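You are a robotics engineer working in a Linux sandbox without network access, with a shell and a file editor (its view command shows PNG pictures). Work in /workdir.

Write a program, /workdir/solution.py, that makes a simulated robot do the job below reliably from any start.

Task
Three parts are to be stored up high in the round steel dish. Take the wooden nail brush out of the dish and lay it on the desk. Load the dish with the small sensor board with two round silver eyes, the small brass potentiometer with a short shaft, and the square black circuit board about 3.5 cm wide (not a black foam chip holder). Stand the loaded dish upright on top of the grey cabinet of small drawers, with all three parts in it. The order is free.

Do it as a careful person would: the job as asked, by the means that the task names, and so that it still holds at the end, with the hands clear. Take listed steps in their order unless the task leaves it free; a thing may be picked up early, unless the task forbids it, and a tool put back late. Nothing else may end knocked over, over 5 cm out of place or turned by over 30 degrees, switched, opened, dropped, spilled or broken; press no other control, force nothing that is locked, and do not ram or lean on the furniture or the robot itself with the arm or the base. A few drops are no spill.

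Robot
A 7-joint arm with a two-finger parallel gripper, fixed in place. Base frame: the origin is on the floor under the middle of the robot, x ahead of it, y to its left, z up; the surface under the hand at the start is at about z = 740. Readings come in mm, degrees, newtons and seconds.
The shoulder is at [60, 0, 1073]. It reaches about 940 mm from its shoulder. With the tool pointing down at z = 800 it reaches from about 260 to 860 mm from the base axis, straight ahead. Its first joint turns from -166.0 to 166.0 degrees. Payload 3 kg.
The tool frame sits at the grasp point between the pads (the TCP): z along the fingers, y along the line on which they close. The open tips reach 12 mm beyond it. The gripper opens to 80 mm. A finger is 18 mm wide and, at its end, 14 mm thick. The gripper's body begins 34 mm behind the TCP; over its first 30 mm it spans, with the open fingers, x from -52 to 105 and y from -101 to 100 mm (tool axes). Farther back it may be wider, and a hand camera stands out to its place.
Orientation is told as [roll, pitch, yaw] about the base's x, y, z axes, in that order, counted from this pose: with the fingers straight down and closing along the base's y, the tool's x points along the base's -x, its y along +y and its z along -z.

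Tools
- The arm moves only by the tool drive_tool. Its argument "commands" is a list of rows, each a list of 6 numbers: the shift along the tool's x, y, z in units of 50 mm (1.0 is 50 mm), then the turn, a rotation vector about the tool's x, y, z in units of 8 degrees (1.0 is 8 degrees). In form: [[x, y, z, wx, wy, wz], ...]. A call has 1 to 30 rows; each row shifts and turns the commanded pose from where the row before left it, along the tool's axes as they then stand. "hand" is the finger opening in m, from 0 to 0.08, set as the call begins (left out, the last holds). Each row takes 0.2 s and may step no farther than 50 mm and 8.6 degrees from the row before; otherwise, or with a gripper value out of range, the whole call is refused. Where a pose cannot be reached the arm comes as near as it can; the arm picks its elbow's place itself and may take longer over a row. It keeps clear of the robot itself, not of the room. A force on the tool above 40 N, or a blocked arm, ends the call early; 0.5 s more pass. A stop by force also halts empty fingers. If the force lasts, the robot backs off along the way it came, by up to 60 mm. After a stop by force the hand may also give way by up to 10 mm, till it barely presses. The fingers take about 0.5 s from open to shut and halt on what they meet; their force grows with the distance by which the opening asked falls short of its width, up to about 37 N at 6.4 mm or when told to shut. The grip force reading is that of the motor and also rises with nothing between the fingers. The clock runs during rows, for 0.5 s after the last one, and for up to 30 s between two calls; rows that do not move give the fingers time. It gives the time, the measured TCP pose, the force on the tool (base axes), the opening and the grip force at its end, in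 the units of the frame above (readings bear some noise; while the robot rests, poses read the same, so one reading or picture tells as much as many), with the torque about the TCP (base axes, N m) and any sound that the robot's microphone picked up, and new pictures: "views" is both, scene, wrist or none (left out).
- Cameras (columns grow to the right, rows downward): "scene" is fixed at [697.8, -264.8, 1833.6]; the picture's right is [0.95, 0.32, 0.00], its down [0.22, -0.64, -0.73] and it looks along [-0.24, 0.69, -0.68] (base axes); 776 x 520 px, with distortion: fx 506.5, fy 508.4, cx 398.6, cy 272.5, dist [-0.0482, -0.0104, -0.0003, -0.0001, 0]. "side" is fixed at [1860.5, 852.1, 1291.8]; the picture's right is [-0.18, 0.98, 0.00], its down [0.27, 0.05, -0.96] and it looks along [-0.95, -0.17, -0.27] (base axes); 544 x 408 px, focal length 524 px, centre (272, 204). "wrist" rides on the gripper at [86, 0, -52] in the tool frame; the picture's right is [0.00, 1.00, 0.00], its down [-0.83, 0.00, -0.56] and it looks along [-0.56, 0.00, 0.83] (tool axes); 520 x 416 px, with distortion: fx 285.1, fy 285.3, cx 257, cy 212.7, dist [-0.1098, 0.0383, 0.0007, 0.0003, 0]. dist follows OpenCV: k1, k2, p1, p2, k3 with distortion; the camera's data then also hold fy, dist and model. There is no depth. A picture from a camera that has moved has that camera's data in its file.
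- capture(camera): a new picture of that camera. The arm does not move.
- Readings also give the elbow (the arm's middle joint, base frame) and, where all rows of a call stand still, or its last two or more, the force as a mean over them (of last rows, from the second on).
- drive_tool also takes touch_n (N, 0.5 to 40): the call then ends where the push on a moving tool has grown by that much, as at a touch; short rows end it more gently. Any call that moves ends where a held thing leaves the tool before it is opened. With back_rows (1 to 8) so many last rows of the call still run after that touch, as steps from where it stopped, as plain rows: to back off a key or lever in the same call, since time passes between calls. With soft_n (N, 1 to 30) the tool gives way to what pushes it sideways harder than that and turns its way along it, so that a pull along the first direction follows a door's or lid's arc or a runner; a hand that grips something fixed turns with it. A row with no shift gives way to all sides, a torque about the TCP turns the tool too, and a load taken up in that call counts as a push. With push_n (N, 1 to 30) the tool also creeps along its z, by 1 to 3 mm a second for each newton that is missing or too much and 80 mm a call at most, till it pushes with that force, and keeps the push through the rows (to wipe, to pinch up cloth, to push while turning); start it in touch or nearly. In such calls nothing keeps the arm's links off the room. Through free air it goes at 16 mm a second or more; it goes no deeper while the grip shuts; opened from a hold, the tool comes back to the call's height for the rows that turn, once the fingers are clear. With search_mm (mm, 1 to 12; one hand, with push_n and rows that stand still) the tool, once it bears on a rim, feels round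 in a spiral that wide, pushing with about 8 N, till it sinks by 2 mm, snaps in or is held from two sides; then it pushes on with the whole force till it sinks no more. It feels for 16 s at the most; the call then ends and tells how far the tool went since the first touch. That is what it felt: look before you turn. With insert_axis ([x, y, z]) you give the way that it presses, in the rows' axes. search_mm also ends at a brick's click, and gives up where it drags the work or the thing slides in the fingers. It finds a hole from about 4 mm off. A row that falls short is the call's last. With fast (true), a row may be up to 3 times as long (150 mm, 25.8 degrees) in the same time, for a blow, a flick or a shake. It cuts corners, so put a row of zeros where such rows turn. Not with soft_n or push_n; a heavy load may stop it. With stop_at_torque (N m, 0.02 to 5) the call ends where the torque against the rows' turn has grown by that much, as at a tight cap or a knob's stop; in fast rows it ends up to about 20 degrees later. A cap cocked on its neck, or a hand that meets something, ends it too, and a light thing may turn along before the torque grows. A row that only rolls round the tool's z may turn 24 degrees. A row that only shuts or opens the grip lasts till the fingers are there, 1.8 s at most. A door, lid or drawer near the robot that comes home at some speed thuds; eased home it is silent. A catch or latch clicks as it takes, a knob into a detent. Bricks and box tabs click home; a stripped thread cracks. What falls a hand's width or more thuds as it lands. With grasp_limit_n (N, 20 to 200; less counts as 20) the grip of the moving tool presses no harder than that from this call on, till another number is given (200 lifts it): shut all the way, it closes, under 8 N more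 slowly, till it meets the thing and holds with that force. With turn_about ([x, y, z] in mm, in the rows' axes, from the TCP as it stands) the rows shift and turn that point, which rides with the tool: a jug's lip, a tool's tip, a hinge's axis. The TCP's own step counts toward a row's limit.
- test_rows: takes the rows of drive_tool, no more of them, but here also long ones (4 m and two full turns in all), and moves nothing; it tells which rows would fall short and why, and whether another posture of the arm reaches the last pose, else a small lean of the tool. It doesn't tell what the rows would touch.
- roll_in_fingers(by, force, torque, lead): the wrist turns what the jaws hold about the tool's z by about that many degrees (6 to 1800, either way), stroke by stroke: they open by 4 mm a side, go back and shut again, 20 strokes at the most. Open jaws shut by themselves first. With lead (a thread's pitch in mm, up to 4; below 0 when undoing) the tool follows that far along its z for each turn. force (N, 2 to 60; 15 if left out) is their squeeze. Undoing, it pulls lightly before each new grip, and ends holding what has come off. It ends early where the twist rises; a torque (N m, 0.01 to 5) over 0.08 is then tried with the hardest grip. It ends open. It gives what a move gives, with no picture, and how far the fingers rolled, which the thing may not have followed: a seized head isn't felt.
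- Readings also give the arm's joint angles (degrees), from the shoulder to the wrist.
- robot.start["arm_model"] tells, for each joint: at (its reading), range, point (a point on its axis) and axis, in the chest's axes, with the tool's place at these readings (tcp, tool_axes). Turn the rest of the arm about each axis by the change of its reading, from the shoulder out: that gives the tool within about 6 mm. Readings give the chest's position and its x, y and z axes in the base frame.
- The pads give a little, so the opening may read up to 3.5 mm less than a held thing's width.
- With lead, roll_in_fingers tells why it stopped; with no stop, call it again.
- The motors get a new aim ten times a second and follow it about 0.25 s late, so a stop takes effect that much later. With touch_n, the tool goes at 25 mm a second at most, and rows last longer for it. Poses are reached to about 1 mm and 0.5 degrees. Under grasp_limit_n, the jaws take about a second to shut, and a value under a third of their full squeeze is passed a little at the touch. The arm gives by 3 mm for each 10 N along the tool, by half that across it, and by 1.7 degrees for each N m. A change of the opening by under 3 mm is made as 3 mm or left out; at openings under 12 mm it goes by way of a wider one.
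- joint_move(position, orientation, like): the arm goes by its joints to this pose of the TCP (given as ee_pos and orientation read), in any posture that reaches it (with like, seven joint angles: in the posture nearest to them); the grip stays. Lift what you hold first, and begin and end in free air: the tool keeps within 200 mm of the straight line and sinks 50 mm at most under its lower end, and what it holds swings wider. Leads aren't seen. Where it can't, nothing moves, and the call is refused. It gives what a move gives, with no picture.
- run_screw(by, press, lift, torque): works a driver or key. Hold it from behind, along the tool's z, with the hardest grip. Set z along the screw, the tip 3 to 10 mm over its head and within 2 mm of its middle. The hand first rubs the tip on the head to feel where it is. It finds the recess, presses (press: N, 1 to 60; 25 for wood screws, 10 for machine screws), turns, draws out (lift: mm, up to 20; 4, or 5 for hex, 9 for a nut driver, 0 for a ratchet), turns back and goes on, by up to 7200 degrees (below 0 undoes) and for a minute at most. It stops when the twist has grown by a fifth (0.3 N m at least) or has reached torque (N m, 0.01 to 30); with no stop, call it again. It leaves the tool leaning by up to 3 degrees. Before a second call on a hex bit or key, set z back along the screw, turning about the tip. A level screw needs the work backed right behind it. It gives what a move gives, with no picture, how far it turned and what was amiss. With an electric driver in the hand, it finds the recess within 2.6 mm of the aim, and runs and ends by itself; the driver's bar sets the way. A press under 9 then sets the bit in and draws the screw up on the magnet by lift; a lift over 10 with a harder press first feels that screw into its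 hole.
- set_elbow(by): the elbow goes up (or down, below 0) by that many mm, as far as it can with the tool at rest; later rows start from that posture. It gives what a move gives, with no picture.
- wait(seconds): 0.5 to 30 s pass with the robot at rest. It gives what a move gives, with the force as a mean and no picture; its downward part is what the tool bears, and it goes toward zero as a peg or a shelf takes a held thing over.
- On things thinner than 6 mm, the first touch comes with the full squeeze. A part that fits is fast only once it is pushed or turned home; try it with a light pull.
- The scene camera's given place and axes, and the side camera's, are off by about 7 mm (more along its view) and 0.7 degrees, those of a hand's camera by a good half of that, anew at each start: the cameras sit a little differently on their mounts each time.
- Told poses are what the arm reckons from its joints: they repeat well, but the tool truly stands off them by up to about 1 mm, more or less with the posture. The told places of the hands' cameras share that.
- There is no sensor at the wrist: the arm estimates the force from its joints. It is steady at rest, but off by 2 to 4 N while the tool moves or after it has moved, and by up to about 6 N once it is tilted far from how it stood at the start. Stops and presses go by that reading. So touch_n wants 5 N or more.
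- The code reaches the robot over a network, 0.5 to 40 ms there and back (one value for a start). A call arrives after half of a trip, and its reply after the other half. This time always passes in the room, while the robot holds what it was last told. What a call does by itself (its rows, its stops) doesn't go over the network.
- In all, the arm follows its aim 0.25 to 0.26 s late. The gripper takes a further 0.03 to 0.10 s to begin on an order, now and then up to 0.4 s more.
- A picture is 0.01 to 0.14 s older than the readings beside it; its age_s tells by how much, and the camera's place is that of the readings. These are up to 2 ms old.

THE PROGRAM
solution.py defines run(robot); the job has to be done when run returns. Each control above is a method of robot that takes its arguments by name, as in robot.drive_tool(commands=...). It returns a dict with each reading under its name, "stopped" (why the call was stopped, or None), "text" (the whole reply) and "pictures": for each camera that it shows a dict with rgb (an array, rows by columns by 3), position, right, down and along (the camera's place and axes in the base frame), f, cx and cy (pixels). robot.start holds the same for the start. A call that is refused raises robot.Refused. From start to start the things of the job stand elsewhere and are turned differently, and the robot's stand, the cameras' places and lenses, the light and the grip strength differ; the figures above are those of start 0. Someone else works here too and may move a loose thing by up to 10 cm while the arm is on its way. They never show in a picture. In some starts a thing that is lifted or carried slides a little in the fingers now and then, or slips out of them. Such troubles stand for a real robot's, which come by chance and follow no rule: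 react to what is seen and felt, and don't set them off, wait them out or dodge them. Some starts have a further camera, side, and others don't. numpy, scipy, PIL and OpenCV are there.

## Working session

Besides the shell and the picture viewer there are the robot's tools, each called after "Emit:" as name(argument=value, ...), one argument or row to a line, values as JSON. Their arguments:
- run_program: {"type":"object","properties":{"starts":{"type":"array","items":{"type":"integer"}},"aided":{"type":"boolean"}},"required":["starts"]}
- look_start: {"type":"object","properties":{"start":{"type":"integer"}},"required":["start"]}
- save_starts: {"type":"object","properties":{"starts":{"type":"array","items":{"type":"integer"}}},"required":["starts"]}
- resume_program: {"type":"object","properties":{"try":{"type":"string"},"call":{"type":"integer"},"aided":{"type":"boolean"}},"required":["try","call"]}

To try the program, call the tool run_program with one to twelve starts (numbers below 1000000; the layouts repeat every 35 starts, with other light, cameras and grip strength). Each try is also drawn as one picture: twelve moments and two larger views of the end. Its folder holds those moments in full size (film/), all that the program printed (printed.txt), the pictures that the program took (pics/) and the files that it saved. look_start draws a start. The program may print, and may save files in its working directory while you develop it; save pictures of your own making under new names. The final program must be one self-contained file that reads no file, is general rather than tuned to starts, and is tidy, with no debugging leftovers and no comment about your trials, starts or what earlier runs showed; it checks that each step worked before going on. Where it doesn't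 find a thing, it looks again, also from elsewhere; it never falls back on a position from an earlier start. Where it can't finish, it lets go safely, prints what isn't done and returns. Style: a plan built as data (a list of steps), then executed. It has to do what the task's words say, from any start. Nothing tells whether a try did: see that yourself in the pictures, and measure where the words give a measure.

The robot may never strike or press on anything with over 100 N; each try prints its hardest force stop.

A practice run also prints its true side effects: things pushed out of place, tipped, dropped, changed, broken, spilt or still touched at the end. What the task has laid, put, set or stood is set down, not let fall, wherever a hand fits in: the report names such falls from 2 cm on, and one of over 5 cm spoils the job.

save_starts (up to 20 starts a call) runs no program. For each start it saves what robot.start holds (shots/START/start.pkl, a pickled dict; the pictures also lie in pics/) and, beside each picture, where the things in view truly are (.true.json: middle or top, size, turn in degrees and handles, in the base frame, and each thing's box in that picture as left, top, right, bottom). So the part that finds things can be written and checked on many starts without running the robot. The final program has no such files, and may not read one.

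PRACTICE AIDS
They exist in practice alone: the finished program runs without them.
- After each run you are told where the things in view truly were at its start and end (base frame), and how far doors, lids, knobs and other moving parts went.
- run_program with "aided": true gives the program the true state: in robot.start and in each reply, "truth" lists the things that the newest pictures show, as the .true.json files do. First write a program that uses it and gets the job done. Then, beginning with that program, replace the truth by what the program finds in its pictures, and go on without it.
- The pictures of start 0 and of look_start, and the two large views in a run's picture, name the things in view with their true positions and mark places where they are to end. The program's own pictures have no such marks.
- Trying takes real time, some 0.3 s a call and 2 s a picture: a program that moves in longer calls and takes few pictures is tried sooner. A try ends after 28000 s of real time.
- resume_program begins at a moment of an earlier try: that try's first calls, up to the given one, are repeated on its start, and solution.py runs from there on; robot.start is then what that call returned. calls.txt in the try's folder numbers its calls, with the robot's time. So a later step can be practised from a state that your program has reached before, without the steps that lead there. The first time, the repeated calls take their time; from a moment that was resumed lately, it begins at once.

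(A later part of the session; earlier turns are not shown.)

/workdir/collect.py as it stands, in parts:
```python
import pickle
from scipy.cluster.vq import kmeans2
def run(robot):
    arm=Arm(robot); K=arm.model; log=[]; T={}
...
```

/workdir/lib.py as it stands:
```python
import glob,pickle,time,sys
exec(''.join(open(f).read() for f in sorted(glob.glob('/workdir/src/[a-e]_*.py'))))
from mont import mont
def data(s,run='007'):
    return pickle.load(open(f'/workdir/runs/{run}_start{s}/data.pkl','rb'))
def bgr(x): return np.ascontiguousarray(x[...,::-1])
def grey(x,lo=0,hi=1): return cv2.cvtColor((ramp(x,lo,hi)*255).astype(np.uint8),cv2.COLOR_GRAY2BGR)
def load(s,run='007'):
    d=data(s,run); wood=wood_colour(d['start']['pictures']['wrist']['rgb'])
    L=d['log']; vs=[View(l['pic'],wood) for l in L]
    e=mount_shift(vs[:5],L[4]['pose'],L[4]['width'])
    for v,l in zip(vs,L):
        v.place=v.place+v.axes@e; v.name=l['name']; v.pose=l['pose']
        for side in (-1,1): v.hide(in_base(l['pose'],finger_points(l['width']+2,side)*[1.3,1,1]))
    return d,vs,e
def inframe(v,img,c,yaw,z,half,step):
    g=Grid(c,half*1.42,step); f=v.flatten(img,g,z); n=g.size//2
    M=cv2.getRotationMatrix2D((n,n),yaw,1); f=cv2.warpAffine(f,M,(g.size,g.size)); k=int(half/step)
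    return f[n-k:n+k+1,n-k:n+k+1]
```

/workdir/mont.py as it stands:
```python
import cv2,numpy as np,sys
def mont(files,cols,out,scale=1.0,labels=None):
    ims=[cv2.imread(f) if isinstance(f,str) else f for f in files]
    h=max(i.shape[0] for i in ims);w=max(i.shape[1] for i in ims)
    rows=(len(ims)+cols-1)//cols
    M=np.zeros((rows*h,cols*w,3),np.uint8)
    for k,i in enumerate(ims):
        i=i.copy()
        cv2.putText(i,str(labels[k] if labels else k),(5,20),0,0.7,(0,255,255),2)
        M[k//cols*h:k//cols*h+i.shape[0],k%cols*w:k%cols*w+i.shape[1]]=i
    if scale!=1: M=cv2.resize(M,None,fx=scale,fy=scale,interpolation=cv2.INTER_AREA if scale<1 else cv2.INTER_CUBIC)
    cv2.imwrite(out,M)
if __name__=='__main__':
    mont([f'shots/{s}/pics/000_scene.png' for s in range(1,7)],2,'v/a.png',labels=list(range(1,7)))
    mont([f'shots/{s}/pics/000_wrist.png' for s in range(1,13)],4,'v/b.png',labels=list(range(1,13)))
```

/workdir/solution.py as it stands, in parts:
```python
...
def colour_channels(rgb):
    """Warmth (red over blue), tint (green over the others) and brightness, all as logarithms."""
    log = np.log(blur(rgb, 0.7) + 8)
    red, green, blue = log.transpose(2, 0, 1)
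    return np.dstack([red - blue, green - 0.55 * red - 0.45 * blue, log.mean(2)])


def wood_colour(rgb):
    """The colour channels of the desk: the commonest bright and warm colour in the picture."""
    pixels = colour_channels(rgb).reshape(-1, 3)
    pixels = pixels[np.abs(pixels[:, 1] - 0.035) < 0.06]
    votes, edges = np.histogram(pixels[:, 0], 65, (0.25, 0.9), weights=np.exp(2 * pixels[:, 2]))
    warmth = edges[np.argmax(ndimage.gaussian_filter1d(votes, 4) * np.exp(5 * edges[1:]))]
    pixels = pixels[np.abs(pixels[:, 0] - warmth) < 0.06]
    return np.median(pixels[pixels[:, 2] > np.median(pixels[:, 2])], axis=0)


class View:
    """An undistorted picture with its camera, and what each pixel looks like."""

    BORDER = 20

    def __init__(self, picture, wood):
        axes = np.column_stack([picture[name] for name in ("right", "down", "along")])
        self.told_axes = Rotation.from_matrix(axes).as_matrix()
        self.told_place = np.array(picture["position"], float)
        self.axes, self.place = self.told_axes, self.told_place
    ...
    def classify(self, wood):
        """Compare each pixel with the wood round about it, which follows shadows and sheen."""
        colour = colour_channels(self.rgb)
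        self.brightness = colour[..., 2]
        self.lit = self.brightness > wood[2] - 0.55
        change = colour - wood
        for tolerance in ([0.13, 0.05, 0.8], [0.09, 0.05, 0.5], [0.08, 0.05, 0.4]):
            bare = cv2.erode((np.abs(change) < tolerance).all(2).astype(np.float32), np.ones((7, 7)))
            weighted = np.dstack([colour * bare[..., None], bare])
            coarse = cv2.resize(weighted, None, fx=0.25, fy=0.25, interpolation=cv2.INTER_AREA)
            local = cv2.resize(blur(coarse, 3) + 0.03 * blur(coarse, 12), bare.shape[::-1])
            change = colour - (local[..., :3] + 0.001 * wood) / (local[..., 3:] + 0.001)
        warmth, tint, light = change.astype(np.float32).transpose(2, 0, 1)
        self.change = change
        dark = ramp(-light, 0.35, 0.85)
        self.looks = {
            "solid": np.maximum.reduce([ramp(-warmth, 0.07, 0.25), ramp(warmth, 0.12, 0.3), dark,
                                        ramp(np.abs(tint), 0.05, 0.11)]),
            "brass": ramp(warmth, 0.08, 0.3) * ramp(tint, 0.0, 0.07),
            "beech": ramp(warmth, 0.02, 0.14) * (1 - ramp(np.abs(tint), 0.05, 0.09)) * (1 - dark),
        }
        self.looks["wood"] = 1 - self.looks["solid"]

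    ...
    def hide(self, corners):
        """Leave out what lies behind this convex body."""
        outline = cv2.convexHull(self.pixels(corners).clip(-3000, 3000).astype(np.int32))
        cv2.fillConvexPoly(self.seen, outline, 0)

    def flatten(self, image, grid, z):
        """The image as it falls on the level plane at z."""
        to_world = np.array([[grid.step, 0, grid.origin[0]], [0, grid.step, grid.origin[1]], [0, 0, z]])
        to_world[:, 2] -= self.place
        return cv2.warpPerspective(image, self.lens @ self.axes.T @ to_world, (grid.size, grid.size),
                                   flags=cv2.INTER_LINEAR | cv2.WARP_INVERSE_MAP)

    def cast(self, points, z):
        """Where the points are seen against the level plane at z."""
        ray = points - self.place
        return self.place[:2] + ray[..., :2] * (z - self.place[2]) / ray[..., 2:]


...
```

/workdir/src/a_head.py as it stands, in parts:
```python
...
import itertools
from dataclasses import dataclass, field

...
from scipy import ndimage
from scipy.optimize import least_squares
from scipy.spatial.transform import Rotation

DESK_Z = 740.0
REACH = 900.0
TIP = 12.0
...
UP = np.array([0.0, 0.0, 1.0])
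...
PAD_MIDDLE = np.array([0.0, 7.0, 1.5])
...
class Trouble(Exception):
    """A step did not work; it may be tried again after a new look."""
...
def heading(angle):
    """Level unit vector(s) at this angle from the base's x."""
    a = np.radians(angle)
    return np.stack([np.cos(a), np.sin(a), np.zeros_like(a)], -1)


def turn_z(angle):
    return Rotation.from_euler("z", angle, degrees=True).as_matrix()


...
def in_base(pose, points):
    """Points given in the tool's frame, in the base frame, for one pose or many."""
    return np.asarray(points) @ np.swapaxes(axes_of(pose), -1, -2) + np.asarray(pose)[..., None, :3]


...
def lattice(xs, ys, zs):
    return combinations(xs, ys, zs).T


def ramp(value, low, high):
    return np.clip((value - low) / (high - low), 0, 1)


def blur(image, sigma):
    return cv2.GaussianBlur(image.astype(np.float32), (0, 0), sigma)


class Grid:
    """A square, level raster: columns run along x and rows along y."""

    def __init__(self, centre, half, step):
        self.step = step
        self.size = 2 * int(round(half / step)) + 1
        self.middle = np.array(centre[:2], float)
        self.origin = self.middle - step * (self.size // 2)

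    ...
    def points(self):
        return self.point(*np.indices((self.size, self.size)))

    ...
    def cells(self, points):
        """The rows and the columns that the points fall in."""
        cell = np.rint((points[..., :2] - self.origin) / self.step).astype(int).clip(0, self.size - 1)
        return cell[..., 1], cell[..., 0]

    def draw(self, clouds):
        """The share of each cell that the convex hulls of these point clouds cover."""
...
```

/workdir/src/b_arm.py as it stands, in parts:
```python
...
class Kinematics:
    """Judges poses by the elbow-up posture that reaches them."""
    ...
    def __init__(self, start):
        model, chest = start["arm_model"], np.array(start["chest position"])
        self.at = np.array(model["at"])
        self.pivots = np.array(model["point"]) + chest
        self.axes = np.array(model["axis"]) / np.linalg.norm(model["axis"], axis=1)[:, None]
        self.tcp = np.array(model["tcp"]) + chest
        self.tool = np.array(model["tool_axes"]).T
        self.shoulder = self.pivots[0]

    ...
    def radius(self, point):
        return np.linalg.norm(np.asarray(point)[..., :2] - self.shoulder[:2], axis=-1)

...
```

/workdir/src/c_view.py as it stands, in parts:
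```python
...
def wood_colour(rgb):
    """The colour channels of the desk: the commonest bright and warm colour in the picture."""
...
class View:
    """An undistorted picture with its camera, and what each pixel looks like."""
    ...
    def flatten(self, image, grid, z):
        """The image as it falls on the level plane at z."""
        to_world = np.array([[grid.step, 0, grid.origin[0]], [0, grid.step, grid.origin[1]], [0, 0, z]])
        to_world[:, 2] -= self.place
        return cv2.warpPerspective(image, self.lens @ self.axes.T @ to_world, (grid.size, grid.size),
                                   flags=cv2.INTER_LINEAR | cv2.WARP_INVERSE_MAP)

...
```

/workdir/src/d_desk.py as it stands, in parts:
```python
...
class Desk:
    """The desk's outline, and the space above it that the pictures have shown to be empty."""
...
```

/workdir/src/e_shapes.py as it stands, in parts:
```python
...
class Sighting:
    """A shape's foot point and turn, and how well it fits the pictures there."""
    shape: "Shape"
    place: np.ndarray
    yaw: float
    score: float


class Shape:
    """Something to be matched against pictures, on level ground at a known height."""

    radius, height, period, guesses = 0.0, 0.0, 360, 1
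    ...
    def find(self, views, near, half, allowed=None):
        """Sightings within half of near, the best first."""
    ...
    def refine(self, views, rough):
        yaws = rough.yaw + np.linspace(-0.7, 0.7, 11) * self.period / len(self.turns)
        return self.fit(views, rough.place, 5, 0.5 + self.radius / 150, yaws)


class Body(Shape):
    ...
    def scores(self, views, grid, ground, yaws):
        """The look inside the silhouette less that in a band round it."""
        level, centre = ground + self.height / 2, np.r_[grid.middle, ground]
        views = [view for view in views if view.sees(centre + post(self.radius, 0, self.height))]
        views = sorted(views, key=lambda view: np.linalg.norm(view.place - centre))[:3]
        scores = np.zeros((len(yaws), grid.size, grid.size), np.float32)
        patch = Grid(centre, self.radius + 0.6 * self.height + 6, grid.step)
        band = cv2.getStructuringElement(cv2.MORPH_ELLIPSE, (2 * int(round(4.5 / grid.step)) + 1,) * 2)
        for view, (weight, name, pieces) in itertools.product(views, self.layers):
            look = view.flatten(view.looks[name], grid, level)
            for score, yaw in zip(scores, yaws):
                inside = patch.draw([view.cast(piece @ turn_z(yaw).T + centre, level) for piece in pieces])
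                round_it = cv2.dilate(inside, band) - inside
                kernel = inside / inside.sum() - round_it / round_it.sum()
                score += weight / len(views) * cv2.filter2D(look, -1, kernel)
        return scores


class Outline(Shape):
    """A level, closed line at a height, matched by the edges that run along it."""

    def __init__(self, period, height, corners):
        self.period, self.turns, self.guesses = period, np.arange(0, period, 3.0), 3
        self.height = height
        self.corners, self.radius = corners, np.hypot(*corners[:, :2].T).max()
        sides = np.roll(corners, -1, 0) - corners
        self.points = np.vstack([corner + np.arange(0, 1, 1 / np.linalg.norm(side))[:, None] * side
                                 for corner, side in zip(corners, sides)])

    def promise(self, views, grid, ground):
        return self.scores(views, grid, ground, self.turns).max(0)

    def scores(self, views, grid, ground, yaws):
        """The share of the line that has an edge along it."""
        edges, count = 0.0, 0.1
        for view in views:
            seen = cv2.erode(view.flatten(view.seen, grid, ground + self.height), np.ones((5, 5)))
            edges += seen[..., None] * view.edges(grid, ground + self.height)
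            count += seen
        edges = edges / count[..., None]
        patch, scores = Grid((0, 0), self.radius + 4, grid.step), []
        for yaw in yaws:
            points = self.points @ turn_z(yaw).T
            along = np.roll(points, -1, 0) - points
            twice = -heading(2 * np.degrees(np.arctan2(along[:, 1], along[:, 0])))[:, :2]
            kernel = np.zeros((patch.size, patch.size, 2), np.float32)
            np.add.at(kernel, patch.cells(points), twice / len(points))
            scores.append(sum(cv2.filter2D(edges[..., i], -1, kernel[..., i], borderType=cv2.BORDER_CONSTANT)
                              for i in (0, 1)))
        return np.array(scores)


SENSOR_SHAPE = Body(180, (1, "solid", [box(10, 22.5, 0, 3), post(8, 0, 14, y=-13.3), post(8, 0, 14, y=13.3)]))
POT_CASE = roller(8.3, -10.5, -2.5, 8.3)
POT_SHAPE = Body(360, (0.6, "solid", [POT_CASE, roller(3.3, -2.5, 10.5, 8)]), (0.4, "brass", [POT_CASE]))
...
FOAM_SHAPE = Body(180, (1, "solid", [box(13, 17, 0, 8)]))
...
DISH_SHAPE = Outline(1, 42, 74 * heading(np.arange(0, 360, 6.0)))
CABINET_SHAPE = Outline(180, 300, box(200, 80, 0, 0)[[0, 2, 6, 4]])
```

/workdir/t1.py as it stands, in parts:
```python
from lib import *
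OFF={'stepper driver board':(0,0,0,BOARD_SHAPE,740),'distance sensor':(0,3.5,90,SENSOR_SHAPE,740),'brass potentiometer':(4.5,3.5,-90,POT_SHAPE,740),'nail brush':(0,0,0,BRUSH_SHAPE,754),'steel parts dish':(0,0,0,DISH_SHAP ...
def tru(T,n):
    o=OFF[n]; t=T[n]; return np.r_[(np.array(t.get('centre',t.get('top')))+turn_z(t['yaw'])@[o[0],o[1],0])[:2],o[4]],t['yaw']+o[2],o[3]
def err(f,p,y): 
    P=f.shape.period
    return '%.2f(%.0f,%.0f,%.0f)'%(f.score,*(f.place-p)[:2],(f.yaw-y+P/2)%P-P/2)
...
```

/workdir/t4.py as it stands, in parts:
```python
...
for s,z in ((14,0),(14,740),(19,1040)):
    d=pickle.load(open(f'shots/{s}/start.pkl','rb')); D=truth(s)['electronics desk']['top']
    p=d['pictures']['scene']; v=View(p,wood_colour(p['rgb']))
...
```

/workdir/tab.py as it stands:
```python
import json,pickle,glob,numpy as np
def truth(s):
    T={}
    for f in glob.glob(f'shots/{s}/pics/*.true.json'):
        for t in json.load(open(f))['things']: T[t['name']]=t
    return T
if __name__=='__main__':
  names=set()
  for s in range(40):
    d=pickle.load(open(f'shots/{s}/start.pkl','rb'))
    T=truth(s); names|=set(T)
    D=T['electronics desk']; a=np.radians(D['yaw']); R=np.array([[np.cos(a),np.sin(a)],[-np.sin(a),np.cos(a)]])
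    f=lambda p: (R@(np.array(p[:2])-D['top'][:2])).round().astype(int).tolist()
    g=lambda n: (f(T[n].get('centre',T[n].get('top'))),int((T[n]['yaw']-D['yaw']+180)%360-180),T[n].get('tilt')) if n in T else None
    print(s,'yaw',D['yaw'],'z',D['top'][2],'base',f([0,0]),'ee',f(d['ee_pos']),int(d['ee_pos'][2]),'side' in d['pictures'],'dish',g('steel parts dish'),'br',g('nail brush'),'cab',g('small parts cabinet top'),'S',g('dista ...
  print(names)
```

View /workdir/v/a.png

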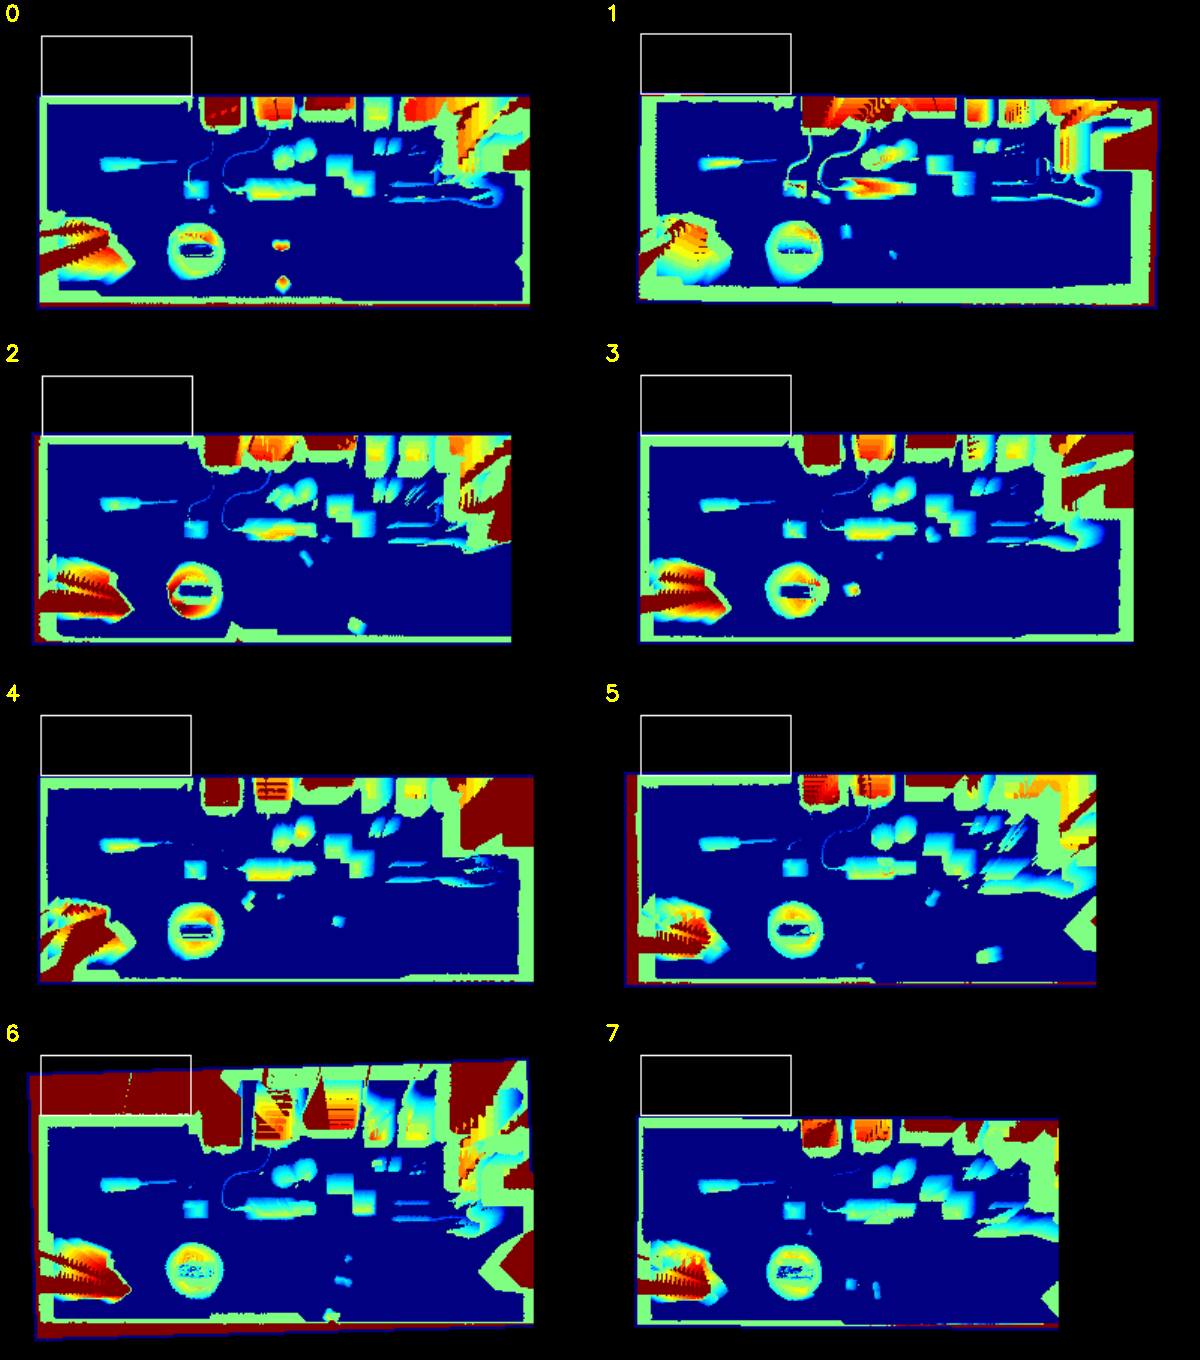

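```bash
cd /workdir && cat > t2.py <<'EOF'
from t1 import *
from tab import truth
import os
def fields(v,grid,z,th):
    pixel = np.linalg.norm(np.dstack([grid.points()-v.place[:2],np.full((grid.size,)*2,z-v.place[2])]),axis=2) / v.lens[0, 0]
    flat = blur(v.flatten(blur(v.colour,1.0), grid, z), 0.8)
    dy, dx = np.array(np.gradient(flat, axis=(0, 1)))
    m=(dx*dx+dy*dy).sum(2)
    return np.dstack([(dx * dx - dy * dy).sum(2), 2 * (dx * dy).sum(2)]) / (m[...,None] + th ** 2), m/(m+0.05**2)
res={}
for s in range(35):
    d=pickle.load(open(f'shots/{s}/start.pkl','rb')); T=truth(s); K=Kinematics(d)
    V={c:View(p,wood_colour(p['rgb'])) for c,p in d['pictures'].items()}
    desk=Desk(K.shoulder,[V['scene'],V['wrist']])
    p,y,sh=tru(T,'small parts cabinet top'); v=V['scene']
    grid=Grid(K.shoulder,1200,7.0); P=grid.points()
    ok=(K.radius(P)<980)&(ndimage.distance_transform_edt(~desk.inside)[desk.grid.cells(P)]*4<140)
    seen=cv2.erode(v.flatten(v.seen,grid,1040),np.ones((5,5)))
    patch=Grid((0,0),225,7.0)
    for th in (0.01,0.02,0.04):
        E,B=fields(v,grid,1040,th); E*=seen[...,None]; 
        W=v.flatten(v.looks['wood'],grid,1040)
        B=np.maximum(B,W)*seen+0.3*(1-seen)
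        S={k:[] for k in range(4)}
        for yaw in (y,y+90):
            C=sh.corners@turn_z(yaw).T; sides=[]
            for a,b in zip(C,np.roll(C,-1,0)):
                k=np.zeros((patch.size,)*2,np.float32); np.add.at(k,patch.cells(np.linspace(a,b,200)),1/200)
                tw=-heading(2*np.degrees(np.arctan2(*(b-a)[1::-1])))[:2]
                sides.append(cv2.dilate(cv2.filter2D((E@tw).astype(np.float32),-1,k),np.ones((2,2))))
            sides=np.array(sides); ins=patch.draw([box(185,65,0,0)@turn_z(yaw).T]); busy=cv2.filter2D(B.astype(np.float32),-1,ins/ins.sum())
            S[0].append(sides.mean(0)-busy); S[1].append(np.sqrt(sides.clip(0)).mean(0)-busy); S[2].append(sides.mean(0)-2*busy); S[3].append(np.sqrt(sides.clip(0)).mean(0)*(1-busy)**2)
        for k in S:
            sc=np.where(ok,np.max(S[k],0),-9); near=np.linalg.norm(P-p[:2],axis=2)
            res.setdefault((th,k),[]).append((sc[near<60].max(),sc[near>150].max()))
for k,r in res.items():
    r=np.array(r); m=r[:,0]-r[:,1]; print(k,(m>0).sum(),np.sort(m)[:6].round(2),np.argsort(m)[:6],np.median(m).round(2),r[:,0].min().round(2))
EOF
python t2.py
```

```text
(0.01, 0) 34 [-0.    0.02  0.06  0.08  0.09  0.12] [ 0  4 22 33  8 34] 0.27 0.45
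(0.01, 1) 34 [-0.    0.03  0.05  0.06  0.08  0.1 ] [ 0  4 22  8 33 34] 0.23 0.6
(0.01, 2) 33 [-0.12 -0.01  0.06  0.08  0.08  0.11] [ 0  4 22 33  8 27] 0.27 0.26
(0.01, 3) 34 [-0.06  0.01  0.04  0.06  0.07  0.09] [ 0  4 22  8 33 34] 0.19 0.52
(0.02, 0) 33 [-0.06 -0.01  0.05  0.06  0.11  0.11] [ 0  4 22  8 33 27] 0.25 0.37
(0.02, 1) 34 [-0.03  0.04  0.06  0.06  0.11  0.11] [ 0  4  8 22 15 34] 0.23 0.55
(0.02, 2) 33 [-0.17 -0.03  0.03  0.05  0.06  0.1 ] [ 0  4 27 22  8 33] 0.23 0.19
(0.02, 3) 34 [-0.07  0.02  0.05  0.05  0.08  0.09] [ 0  4  8 22 27 15] 0.2 0.48
(0.04, 0) 32 [-0.15 -0.02 -0.    0.    0.03  0.05] [ 0 22  8  4 27 30] 0.21 0.25
(0.04, 1) 34 [-0.07  0.02  0.03  0.06  0.07  0.11] [ 0  8 22  4 27 30] 0.25 0.45
(0.04, 2) 30 [-0.26 -0.07 -0.03 -0.02 -0.01  0.06] [ 0 27 22  4  8 30] 0.2 0.06
(0.04, 3) 34 [-0.09  0.02  0.03  0.04  0.05  0.09] [ 0  8 22  4 27 34] 0.2 0.42
```

```bash
cd /workdir && cat > src/c_view.py <<'EOF'


# ---------------------------------------------------------------- pictures

def colour_channels(rgb):
    """Warmth (red over blue), tint (green over the others) and brightness, all as logarithms."""
    log = np.log(blur(rgb, 0.7) + 8)
    red, green, blue = log.transpose(2, 0, 1)
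    return np.dstack([red - blue, green - 0.55 * red - 0.45 * blue, log.mean(2)])


def wood_colour(rgb):
    """The colour channels of the desk: the commonest bright and warm colour in the picture."""
    pixels = colour_channels(rgb).reshape(-1, 3)
    pixels = pixels[np.abs(pixels[:, 1] - 0.035) < 0.06]
    votes, edges = np.histogram(pixels[:, 0], 65, (0.25, 0.9), weights=np.exp(2 * pixels[:, 2]))
    warmth = edges[np.argmax(ndimage.gaussian_filter1d(votes, 4) * np.exp(5 * edges[1:]))]
    pixels = pixels[np.abs(pixels[:, 0] - warmth) < 0.06]
    return np.median(pixels[pixels[:, 2] > np.median(pixels[:, 2])], axis=0)


class View:
    """An undistorted picture with its camera, and what each pixel looks like."""

    BORDER = 20

    def __init__(self, picture, wood=None):
        axes = np.column_stack([picture[name] for name in ("right", "down", "along")])
        self.axes = Rotation.from_matrix(axes).as_matrix()
        self.place = np.array(picture["position"], float)
        lens = np.array([[picture["f"], 0, picture["cx"]], [0, picture.get("fy", picture["f"]), picture["cy"]],
                         [0, 0, 1.0]])
        self.lens = lens + [[0, 0, self.BORDER], [0, 0, self.BORDER], [0, 0, 0]]
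        rows, cols = picture["rgb"].shape[:2]
        maps = cv2.initUndistortRectifyMap(lens, np.array(picture.get("dist", np.zeros(5)), float), None, self.lens,
                                           (cols + 2 * self.BORDER, rows + 2 * self.BORDER), cv2.CV_32FC1)
        self.rgb = cv2.remap(picture["rgb"], *maps, cv2.INTER_CUBIC, borderMode=cv2.BORDER_REPLICATE)
        self.seen = (cv2.remap(np.ones((rows, cols), np.float32), *maps, cv2.INTER_LINEAR) > 0.99).astype(np.float32)
        self.colour = colour_channels(self.rgb)
        self.looks = self.classify(wood_colour(picture["rgb"]) if wood is None else wood)

    def classify(self, wood):
        """Compare each pixel with the wood round about it, which follows shadows and sheen."""
        overall = change = self.colour - wood
        for tolerance in ([0.13, 0.05, 0.8], [0.09, 0.05, 0.5], [0.08, 0.05, 0.4]):
            bare = cv2.erode((np.abs(change) < tolerance).all(2).astype(np.float32), np.ones((7, 7)))
            weighted = np.dstack([self.colour * bare[..., None], bare])
            coarse = cv2.resize(weighted, None, fx=0.25, fy=0.25, interpolation=cv2.INTER_AREA)
            local = cv2.resize(blur(coarse, 3) + 0.03 * blur(coarse, 12), bare.shape[::-1])
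            change = self.colour - (local[..., :3] + 0.001 * wood) / (local[..., 3:] + 0.001)
        warmth, tint, light = change.transpose(2, 0, 1)
        solid = np.maximum.reduce([ramp(-warmth, 0.07, 0.25), ramp(warmth, 0.12, 0.3), ramp(-light, 0.35, 0.85),
                                   ramp(np.abs(tint), 0.05, 0.11)])
        return {"solid": solid, "wood": 1 - solid, "lit wood": (1 - solid) * (overall[..., 2] > -0.55),
                "brass": ramp(warmth, 0.08, 0.3) * ramp(tint, 0.0, 0.07), "beech": ramp(overall[..., 0], -0.12, 0.16)}

    def pixels(self, points):
        ray = (points - self.place) @ self.axes @ self.lens.T
        return ray[..., :2] / np.maximum(ray[..., 2:], 1e-3)

    def sees(self, points):
        """True if nearly all of the points are in plain sight."""
        return ndimage.map_coordinates(self.seen, self.pixels(points)[:, ::-1].T, order=0).mean() > 0.9

    def hide(self, corners):
        """Leave out what lies behind this convex body."""
        outline = cv2.convexHull(self.pixels(corners).clip(-3000, 3000).astype(np.int32))
        cv2.fillConvexPoly(self.seen, outline, 0)

    def cast(self, points, z):
        """Where the points are seen against the level plane at z."""
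        ray = points - self.place
        return self.place[:2] + ray[..., :2] * (z - self.place[2]) / ray[..., 2:]

    def warp(self, grid, z):
        """The homography from a grid's cells, at the height z, to the pixels."""
        to_world = np.array([[grid.step, 0, grid.origin[0]], [0, grid.step, grid.origin[1]], [0, 0, z]])
        to_world[:, 2] -= self.place
        return self.lens @ self.axes.T @ to_world

    def flatten(self, image, grid, z):
        """The image as it falls on the level plane at z."""
        return cv2.warpPerspective(image, self.warp(grid, z), (grid.size, grid.size),
                                   flags=cv2.INTER_LINEAR | cv2.WARP_INVERSE_MAP)

    def edges(self, grid, z):
        """The colour's slope on the level plane at z: its square, and that as a vector with its angle doubled."""
        pixel = np.linalg.norm(self.place - np.r_[grid.middle, z]) / self.lens[0, 0] / grid.step
        flat = blur(self.flatten(blur(self.colour, min(1.0, 0.5 / pixel)), grid, z), max(0.8, 0.7 * pixel))
        dy, dx = np.array(np.gradient(flat, axis=(0, 1))) * max(1, pixel)
        return (dx * dx + dy * dy).sum(2), np.dstack([(dx * dx - dy * dy).sum(2), 2 * (dx * dy).sum(2)])


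def mount_shift(views, pose, opening):
    """How far the hand camera sits from its told place, in its own axes, judged by the two dark finger pads."""
    view, backlit = views[-1], np.max([view.colour[..., 2] for view in views], 0)
    pads = in_base(pose, [PAD_MIDDLE * (1, side, 1) + (0, side * opening / 2, 0) for side in (-1, 1)])
    across = []
    for col, row in np.rint(view.pixels(pads)).astype(int):
        window = backlit[row - 60:row + 61, col - 60:col + 61]
        dark = blur(ramp(np.percentile(window, 70) - window, 0.35, 0.6), 13)[30:-30, 30:-30]
        down, right = ndimage.center_of_mass(np.maximum(dark - 0.93 * dark.max(), 1e-9))
        ray = view.axes @ np.linalg.solve(view.lens, [col - 30 + right, row - 30 + down, 1])
        across.append(np.eye(3) - np.outer(ray, ray) / (ray @ ray))
    place = np.linalg.solve(across[0] + across[1], across[0] @ pads[0] + across[1] @ pads[1])
    return ((place - view.place) @ view.axes).clip(-12, 12)
EOF
cat > src/d_desk.py <<'EOF'


# ---------------------------------------------------------------- the desk and the room above it

def finger_points(opening, sides=(-1, 1)):
    """Points on the fingers, in the tool's frame."""
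    return np.vstack([lattice((-9, 0, 9), side * (opening / 2 + np.linspace(inner, outer, 3)), [z]) for side in sides
                      for z, inner, outer in ((TIP, 0, 14), (-2, 0, 16), (-16, 4, 27), (-30, 10, 40))])


def hand_points(opening):
    """Points on the underside of the fingers, the gripper's body, its camera and the wrist."""
    return np.vstack([
        finger_points(opening),
        lattice(np.linspace(-27, 27, 4), np.linspace(-94, 94, 13), [-34]),
        lattice((-33, -11, 11, 33), (-101, 101), [-40]),
        lattice((-52, -40), (-22, 0, 22), [-42]),
        lattice((75, 94), (-22, 0, 22), [-46]), lattice([106], (-22, 0, 22), [-55]),
        110 * heading(np.arange(0, 360, 30.0)) - 140 * UP])


class Relief:
    """Heights over the desk, to judge how near a pose comes to things."""

    def __init__(self, grid, heights):
        self.grid, self.layers = grid, []
        for margin, weight in ((3, 0.3), (8, 0.08), (16, 0.02)):
            grown = cv2.dilate(heights.astype(np.float32), disc(margin / grid.step))
            self.layers.append((np.where(grown > 0, DESK_Z + grown, -np.inf), margin, weight))

    def crowding(self, points):
        """A cost for each set of points: 0 if all are well clear."""
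        cells = self.grid.cells(points)
        return sum(weight * ramp(top[cells] - points[..., 2], -margin, 8).sum(-1) for top, margin, weight in self.layers)


def bare_wood(grid, views, share):
    """The largest stretch of the desk's plane that this share of the views shows as wood."""
    wood = sum(view.flatten(view.looks["lit wood"] * view.seen, grid, DESK_Z) for view in views)
    seen = sum(view.flatten(view.seen, grid, DESK_Z) for view in views)
    labels, count = ndimage.label(ndimage.binary_opening(wood > share * np.maximum(seen, 1), np.ones((9, 9))))
    if not count:
        raise Trouble("the desk is not in sight")
    return labels == 1 + np.argmax(np.bincount(labels.ravel())[1:])


class Desk:
    """The desk's outline, and the space above it that the pictures have shown to be empty."""

    LEVELS = np.r_[np.arange(0, 72, 4), np.arange(80, 330, 20)].astype(float)
    LOW = LEVELS < 72

    def __init__(self, grid, views):
        self.grid = grid
        corners = cv2.boxPoints(cv2.minAreaRect(grid.points()[bare_wood(grid, views, 0.55)].astype(np.float32)))
        self.top = grid.draw([corners])
        self.middle = grid.draw([0.72 * corners + 0.28 * corners.mean(0)]) > 0.5
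        self.core = cv2.erode(self.top, disc(2)) > 0.5
        away, self.nearest = ndimage.distance_transform_edt(~self.core, return_indices=True)
        self.away = away * grid.step
        self.empty = np.zeros((len(self.LEVELS), grid.size, grid.size), bool)
        self.doubtful = np.zeros_like(self.empty)

    def carve(self, view):
        """All that lies on a line of sight to bare wood is empty; what lies beside the desk is disregarded."""
        over = cv2.warpPerspective(self.core.astype(np.float32), view.warp(self.grid, DESK_Z), view.seen.shape[::-1])
        view.looks["solid"] = over * view.looks["solid"] + 0.35 * (1 - over)
        wood = cv2.erode((view.looks["wood"] > 0.6) * view.seen, np.ones((2, 2)))
        layers = np.dstack([wood, over * view.seen])
        for empty, doubtful, level in zip(self.empty, self.doubtful, DESK_Z + self.LEVELS):
            if level < view.place[2] - 40:
                flat = view.flatten(layers, self.grid, level) > 0.7
                empty |= flat[..., 0]
                doubtful |= flat[..., 1]

    def clear(self, sighting):
        """Take a thing of known shape out of the record of unknown ones."""
        self.empty[:, cv2.dilate(self.grid.draw([sighting.corners()]), disc(8 / self.grid.step)) > 0.5] = True

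    def heights(self):
        """How high unknown things may stand or hang over each cell; beyond the edge, as high as at the edge."""
        tops = np.r_[self.LEVELS, self.LEVELS[-1]].astype(np.float32)
        standing = tops[np.cumprod(~self.empty, 0, dtype=np.uint8).sum(0)]
        hanging = ((self.doubtful & ~self.empty)[self.LOW] * tops[1:][self.LOW, None, None]).max(0)
        return np.maximum(standing, hanging)[tuple(self.nearest)] * (self.away < 200)
EOF
python - <<'EOF'
s=open('/workdir/src/a_head.py').read()
s=s.replace('''class Grid:''','''def disc(radius):
    return cv2.getStructuringElement(cv2.MORPH_ELLIPSE, (2 * max(1, int(round(radius))) + 1,) * 2)


class Grid:''')
s=s.replace("from scipy.optimize import least_squares\n","from scipy.cluster.vq import kmeans2\n").replace("from dataclasses import dataclass, field","from collections import Counter, namedtuple\nfrom dataclasses import dataclass")
s=s.replace("return np.clip((value - low) / (high - low), 0, 1)","return np.clip((value - low) / (high - low), 0, 1).astype(np.float32)")
open('/workdir/src/a_head.py','w').write(s)
s=open('/workdir/src/e_shapes.py').read()
s=s.replace('''    score: float

''','''    score: float

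    def corners(self):
        return self.shape.corners @ turn_z(self.yaw).T + self.place

''',1)
s=s.replace("        band = cv2.getStructuringElement(cv2.MORPH_ELLIPSE, (2 * int(round(4.5 / grid.step)) + 1,) * 2)\n","")
s=s.replace("cv2.dilate(inside, band)","cv2.dilate(inside, disc(4.5 / grid.step))")
i=s.index('class Outline'); j=s.index('SENSOR_SHAPE =')
s=s[:i]+'''class Outline(Shape):
    """A level, closed line at a height, matched by the edges along it and, if it is plain, by their lack within."""

    def __init__(self, period, height, corners, plain):
        self.period, self.turns, self.guesses = period, np.arange(0, period, 4.0), 4
        self.height, self.corners, self.plain = height, corners, plain
        self.radius = np.hypot(*corners[:, :2].T).max()
        sides = np.roll(corners, -1, 0) - corners
        self.points = np.vstack([corner + np.arange(0, 1, 1 / np.linalg.norm(side))[:, None] * side
                                 for corner, side in zip(corners, sides)])

    def promise(self, views, grid, ground):
        return self.scores(views, grid, ground, self.turns).max(0)

    def scores(self, views, grid, ground, yaws):
        level, total, count = ground + self.height, 0.0, 0.1
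        for view in views:
            strength, direction = view.edges(grid, level)
            busy = np.maximum(strength / (strength + 0.05 ** 2), view.flatten(view.looks["wood"], grid, level))
            seen = cv2.erode(view.flatten(view.seen, grid, level), np.ones((5, 5)))[..., None]
            total += seen * np.dstack([direction / (strength[..., None] + 0.02 ** 2), busy])
            count += seen
        along_x, along_diagonal, busy = cv2.split(((total + (0, 0, 0.03)) / count).astype(np.float32))
        patch, scores = Grid((0, 0), self.radius + 4, grid.step), []
        for yaw in yaws:
            points = self.points @ turn_z(yaw).T
            dx, dy, _ = (np.roll(points, -1, 0) - points).T
            line = np.zeros((patch.size, patch.size, 3), np.float32)
            np.add.at(line, patch.cells(points), -heading(2 * np.degrees(np.arctan2(dy, dx))) / len(points))
            within = patch.draw([0.85 * points])
            scores.append(cv2.filter2D(along_x, -1, line[..., 0]) + cv2.filter2D(along_diagonal, -1, line[..., 1])
                          - (cv2.filter2D(busy, -1, within / within.sum()) if self.plain else 0))
        return np.array(scores)


'''+s[j:]
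s=s.replace("6.0)))\n","6.0)), plain=False)\n").replace("[[0, 2, 6, 4]])","[[0, 2, 6, 4]], plain=True)")
open('/workdir/src/e_shapes.py','w').write(s)
s=open('/workdir/lib.py').read()
s=s.replace("finger_points(l['width']+2,side)","finger_points(l['width'],[side])").replace("    return d,vs,e","""    K=Kinematics(d['start']); desk=Desk(Grid(K.shoulder,REACH+140,4.0),vs[:5])
    for v in vs: desk.carve(v)
    d['desk']=desk
    return d,vs,e""").replace("wood=wood_colour(d['start']['pictures']['wrist']['rgb'])\n    L=d['log'];","L=d['log']; wood=wood_colour(np.vstack([l['pic']['rgb'] for l in L[:5]]));")
open('/workdir/lib.py','w').write(s)
EOF
cat > t2.py <<'EOF'
from t1 import *
ims=[]
for s in (7,32,8,34,16,1,11,24):
    d,vs,e=load(s); T=d['truth']; K=Kinematics(d['start']); desk=d['desk']
    sc=View(d['start']['pictures']['scene']); print('--',s,e.round(1))
    C=np.r_[K.shoulder[:2],740]
    p,y,sh=tru(T,'small parts cabinet top'); t=time.time(); H=desk.heights()
    F=sh.find([sc]+vs[:5],C,950,lambda P:(K.radius(P)<980)&(desk.away[desk.grid.cells(P)]<140))
    cv=[v for v in vs if v.name=='cabinet']
    print('cab %.0fs'%(time.time()-t),[err(f,p,y) for f in F[:3]],[err(sh.refine(w,sh.find(w,F[0].place,120)[0]),p,y) for w in (cv[:1],cv[1:],cv) if w])
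    p,y,sh=tru(T,'steel parts dish'); F=sh.find(vs[:5],C,900)
    print('dish',[err(f,p,y) for f in F[:2]],[err(sh.refine([v],sh.find([v],p,120)[0]),p,y) for v in vs if 'dish' in v.name])
    p,y,sh=tru(T,'nail brush')
    print('brush',[err(sh.refine([v],sh.find([v],p,40)[0]),p,y) for v in vs if 'dish' in v.name],'desk',[err(f,p,y) for f in sh.find(vs[:5],C,900,lambda P:desk.core[desk.grid.cells(P)])[:3]])
    p,y,sh=tru(T,'stepper driver board'); F=sh.find(vs[:5],C,900,lambda P:desk.away[desk.grid.cells(P)]<12)
    print('board',[(err(sh.refine(vs[:5],f),p,y),round(FOAM_SHAPE.refine(vs[:5],FOAM_SHAPE.find(vs[:5],f.place,10)[0]).score,2)) for f in F[:2]],end=' | ')
    for v in vs:
        if 'board' in v.name:
            f=sh.refine([v],sh.find([v],p,30)[0]); g=Grid(f.place,20,0.7); st,di=v.edges(g,746); m=g.draw([0.8*(f.corners()-f.place)+f.place])
            a=-((di/(st[...,None]+0.1**2))*m[...,None]).sum((0,1))@heading(2*y)[:2]/m.sum()
            print(err(f,p,y),'%.2f'%sh.refine([v],Sighting(sh,f.place,f.yaw+90,0)).score,'foam%.2f'%FOAM_SHAPE.refine([v],FOAM_SHAPE.find([v],f.place,10)[0]).score,'a=%.2f'%a,end='; ')
    print()
    D=T['electronics desk']
    im=cv2.applyColorMap((np.sqrt(H/320)*255).astype(np.uint8),cv2.COLORMAP_JET); im[~desk.core]//=2
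    c=(np.array(D['top'][:2])-desk.grid.origin)/4
    M=cv2.getRotationMatrix2D(tuple(c),D['yaw'],1.5); M[:,2]+=np.array([300,130])-c
    ims.append(cv2.warpAffine(im,M,(600,270))[::-1])
mont(ims,2,'v/a.png')
EOF
python t2.py
```

```text
-- 7 [ 0.5  0.8 -7. ]
cab 13s ['0.64(-7,1,2)', '0.33(-3,-71,2)', '0.22(-563,231,78)'] ['0.62(-3,-1,-0)', '0.51(-3,-6,0)', '0.55(-3,-1,0)']
dish ['0.82(0,-2,0)', '0.42(368,-590,0)'] ['0.82(1,1,0)', '0.71(1,-3,0)']
brush ['0.87(-1,-2,1)', '0.72(1,1,1)'] desk ['0.53(-2,-6,6)', '0.31(-92,374,-90)', '0.25(-100,300,-18)']
board [('0.84(-1,-3,0)', 0.68), ('0.60(379,-266,43)', 0.65)] | 0.87(-1,-2,0) 0.80 foam0.68 a=0.05; 0.86(0,-2,0) 0.78 foam0.85 a=0.29; 0.89(0,-2,0) 0.80 foam0.83 a=0.31; 
-- 32 [ -1.   1. -12.]
cab 13s ['0.59(-4,14,-2)', '0.38(-7,198,2)', '0.31(-4,122,2)'] ['0.73(-0,-3,-0)', '0.73(-4,-5,-0)', '0.77(-0,-3,-0)']
dish ['0.85(-2,-2,0)', '0.46(-286,868,0)'] ['0.84(0,-5,-0)', '0.76(1,-2,-0)']
brush ['0.71(1,-1,1)', '0.80(-1,-3,-1)'] desk ['0.58(2,-4,-6)', '0.38(84,-362,-18)', '0.30(-232,242,-66)']
board [('0.75(-236,357,-8)', 0.77), ('0.75(-236,397,-8)', 0.76)] | 0.88(1,-2,-1) 0.81 foam0.69 a=0.07; 0.84(1,-1,-1) 0.75 foam0.82 a=0.16; 0.83(1,-1,-1) 0.80 foam0.75 a=0.07; 
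-- 8 [  4.    2.5 -10.2]
cab 13s ['0.46(-3,26,2)', '0.24(-524,259,-22)', '0.22(-563,152,-22)'] ['0.57(-3,-1,-0)', '0.68(-5,-1,-0)', '0.66(-5,-1,-0)']
dish ['0.83(0,-2,0)', '0.42(378,-584,0)'] ['0.81(1,4,-0)', '0.70(1,-2,-0)', '0.70(-3,0,-0)']
brush ['0.83(-1,2,-1)', '0.77(0,-6,-1)', '0.83(-0,-3,-1)'] desk ['0.75(2,-6,-6)', '0.26(366,390,-90)', '0.25(234,-238,66)']
board [('0.85(-1,3,-0)', 0.77), ('0.72(387,-98,20)', 0.71)] | 0.90(-1,-2,-0) 0.82 foam0.68 a=0.05; 0.84(0,-1,-0) 0.77 foam0.81 a=0.19; 0.79(-1,-1,87) 0.84 foam0.77 a=0.25; 
-- 34 [-1.3  1.9 -6.5]
cab 14s ['0.56(16,6,0)', '0.24(917,-594,12)', '0.15(300,-752,16)'] ['0.63(-2,0,-1)', '0.52(0,-2,-1)', '0.61(-2,-2,-1)']
dish ['0.83(0,-2,0)', '0.42(722,268,0)'] ['0.82(-4,-1,0)', '0.68(1,-1,0)', '0.69(-1,-4,-0)']
brush ['0.81(0,-2,0)', '0.72(4,-3,0)', '0.77(2,-2,0)'] desk ['0.66(6,-2,0)', '0.30(-382,-100,-84)', '0.25(-50,380,0)']
board [('0.77(-2,-1,1)', 0.73), ('0.68(350,281,68)', 0.71)] | 0.87(1,-2,-1) 0.80 foam0.68 a=0.06; 0.88(1,-1,-1) 0.85 foam0.77 a=0.19; 0.92(1,-1,-1) 0.84 foam0.76 a=0.22; 
-- 16 [-3.5  3.  -9.2]
cab 15s ['0.58(9,5,0)', '0.41(81,2,0)', '0.13(210,-684,88)'] ['0.60(-2,-4,-1)', '0.60(-4,-4,-1)', '0.64(-2,-4,-1)']
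dish ['0.83(2,2,0)', '0.43(582,370,0)'] ['0.81(-4,-1,0)', '0.75(2,0,-0)', '0.68(2,2,0)']
brush ['0.77(-1,-2,2)', '0.75(6,-3,0)', '0.79(3,-1,0)'] desk ['0.62(4,-2,0)', '0.30(-260,-104,0)', '0.29(-392,352,84)']
board [('0.60(109,262,24)', 0.61), ('0.60(-2,-1,-5)', 0.59)] | 0.86(1,-1,2) 0.80 foam0.64 a=0.06; 0.84(1,-1,0) 0.82 foam0.77 a=0.17; 0.83(1,-1,89) 0.86 foam0.77 a=0.23; 
-- 1 [-2.2 -2.7 -3.9]
cab 15s ['0.58(-34,-2,0)', '0.35(415,-27,0)', '0.29(-228,-630,-24)'] ['0.64(1,-2,1)', '0.64(1,-2,1)', '0.68(1,-2,1)']
dish ['0.86(-0,2,0)', '0.45(578,374,0)'] ['0.81(-2,1,-0)', '0.70(0,0,0)', '0.73(-2,-3,0)']
brush ['0.78(0,-1,0)', '0.74(2,-2,2)', '0.80(2,-2,0)'] desk ['0.60(4,2,0)', '0.31(-378,-102,-84)', '0.27(540,416,84)']
board [('0.78(-33,352,-9)', 0.8), ('0.75(7,352,-7)', 0.78)] | 0.88(1,0,-0) 0.82 foam0.66 a=0.13; 0.87(1,-2,87) 0.86 foam0.81 a=0.14; 
-- 11 [-5.3  0.1 -9. ]
cab 14s ['0.52(5,-34,0)', '0.25(-250,-605,-12)', '0.25(-217,-609,-12)'] ['0.58(2,-4,0)', '0.48(2,-4,1)', '0.56(2,-4,1)']
dish ['0.84(-0,-2,0)', '0.42(594,376,0)'] ['0.82(-1,1,0)', '0.74(3,0,-0)', '0.70(0,1,0)']
brush ['0.81(1,-1,0)', '0.78(6,-2,0)', '0.80(4,-1,0)'] desk ['0.52(-4,-4,0)', '0.32(-380,-98,-84)', '0.29(-382,122,-84)']
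board [('0.71(178,408,-59)', 0.72), ('0.71(138,408,-57)', 0.71)] | 0.77(2,-1,-1) 0.73 foam0.69 a=0.09; 0.77(3,0,1) 0.73 foam0.72 a=0.08; 0.81(3,-1,1) 0.76 foam0.69 a=0.12; 
-- 24 [ 2.9 -0.9 -5.7]
cab 15s ['0.62(3,-5,0)', '0.30(82,-5,0)', '0.20(86,-669,0)'] []
dish ['0.84(-2,-6,0)', '0.40(364,410,0)'] []
brush [] desk ['0.60(0,-4,0)', '0.23(218,236,0)', '0.19(-374,376,0)']
board [('0.66(-2,-5,-1)', 0.62), ('0.60(386,315,-83)', 0.59)] | 
```

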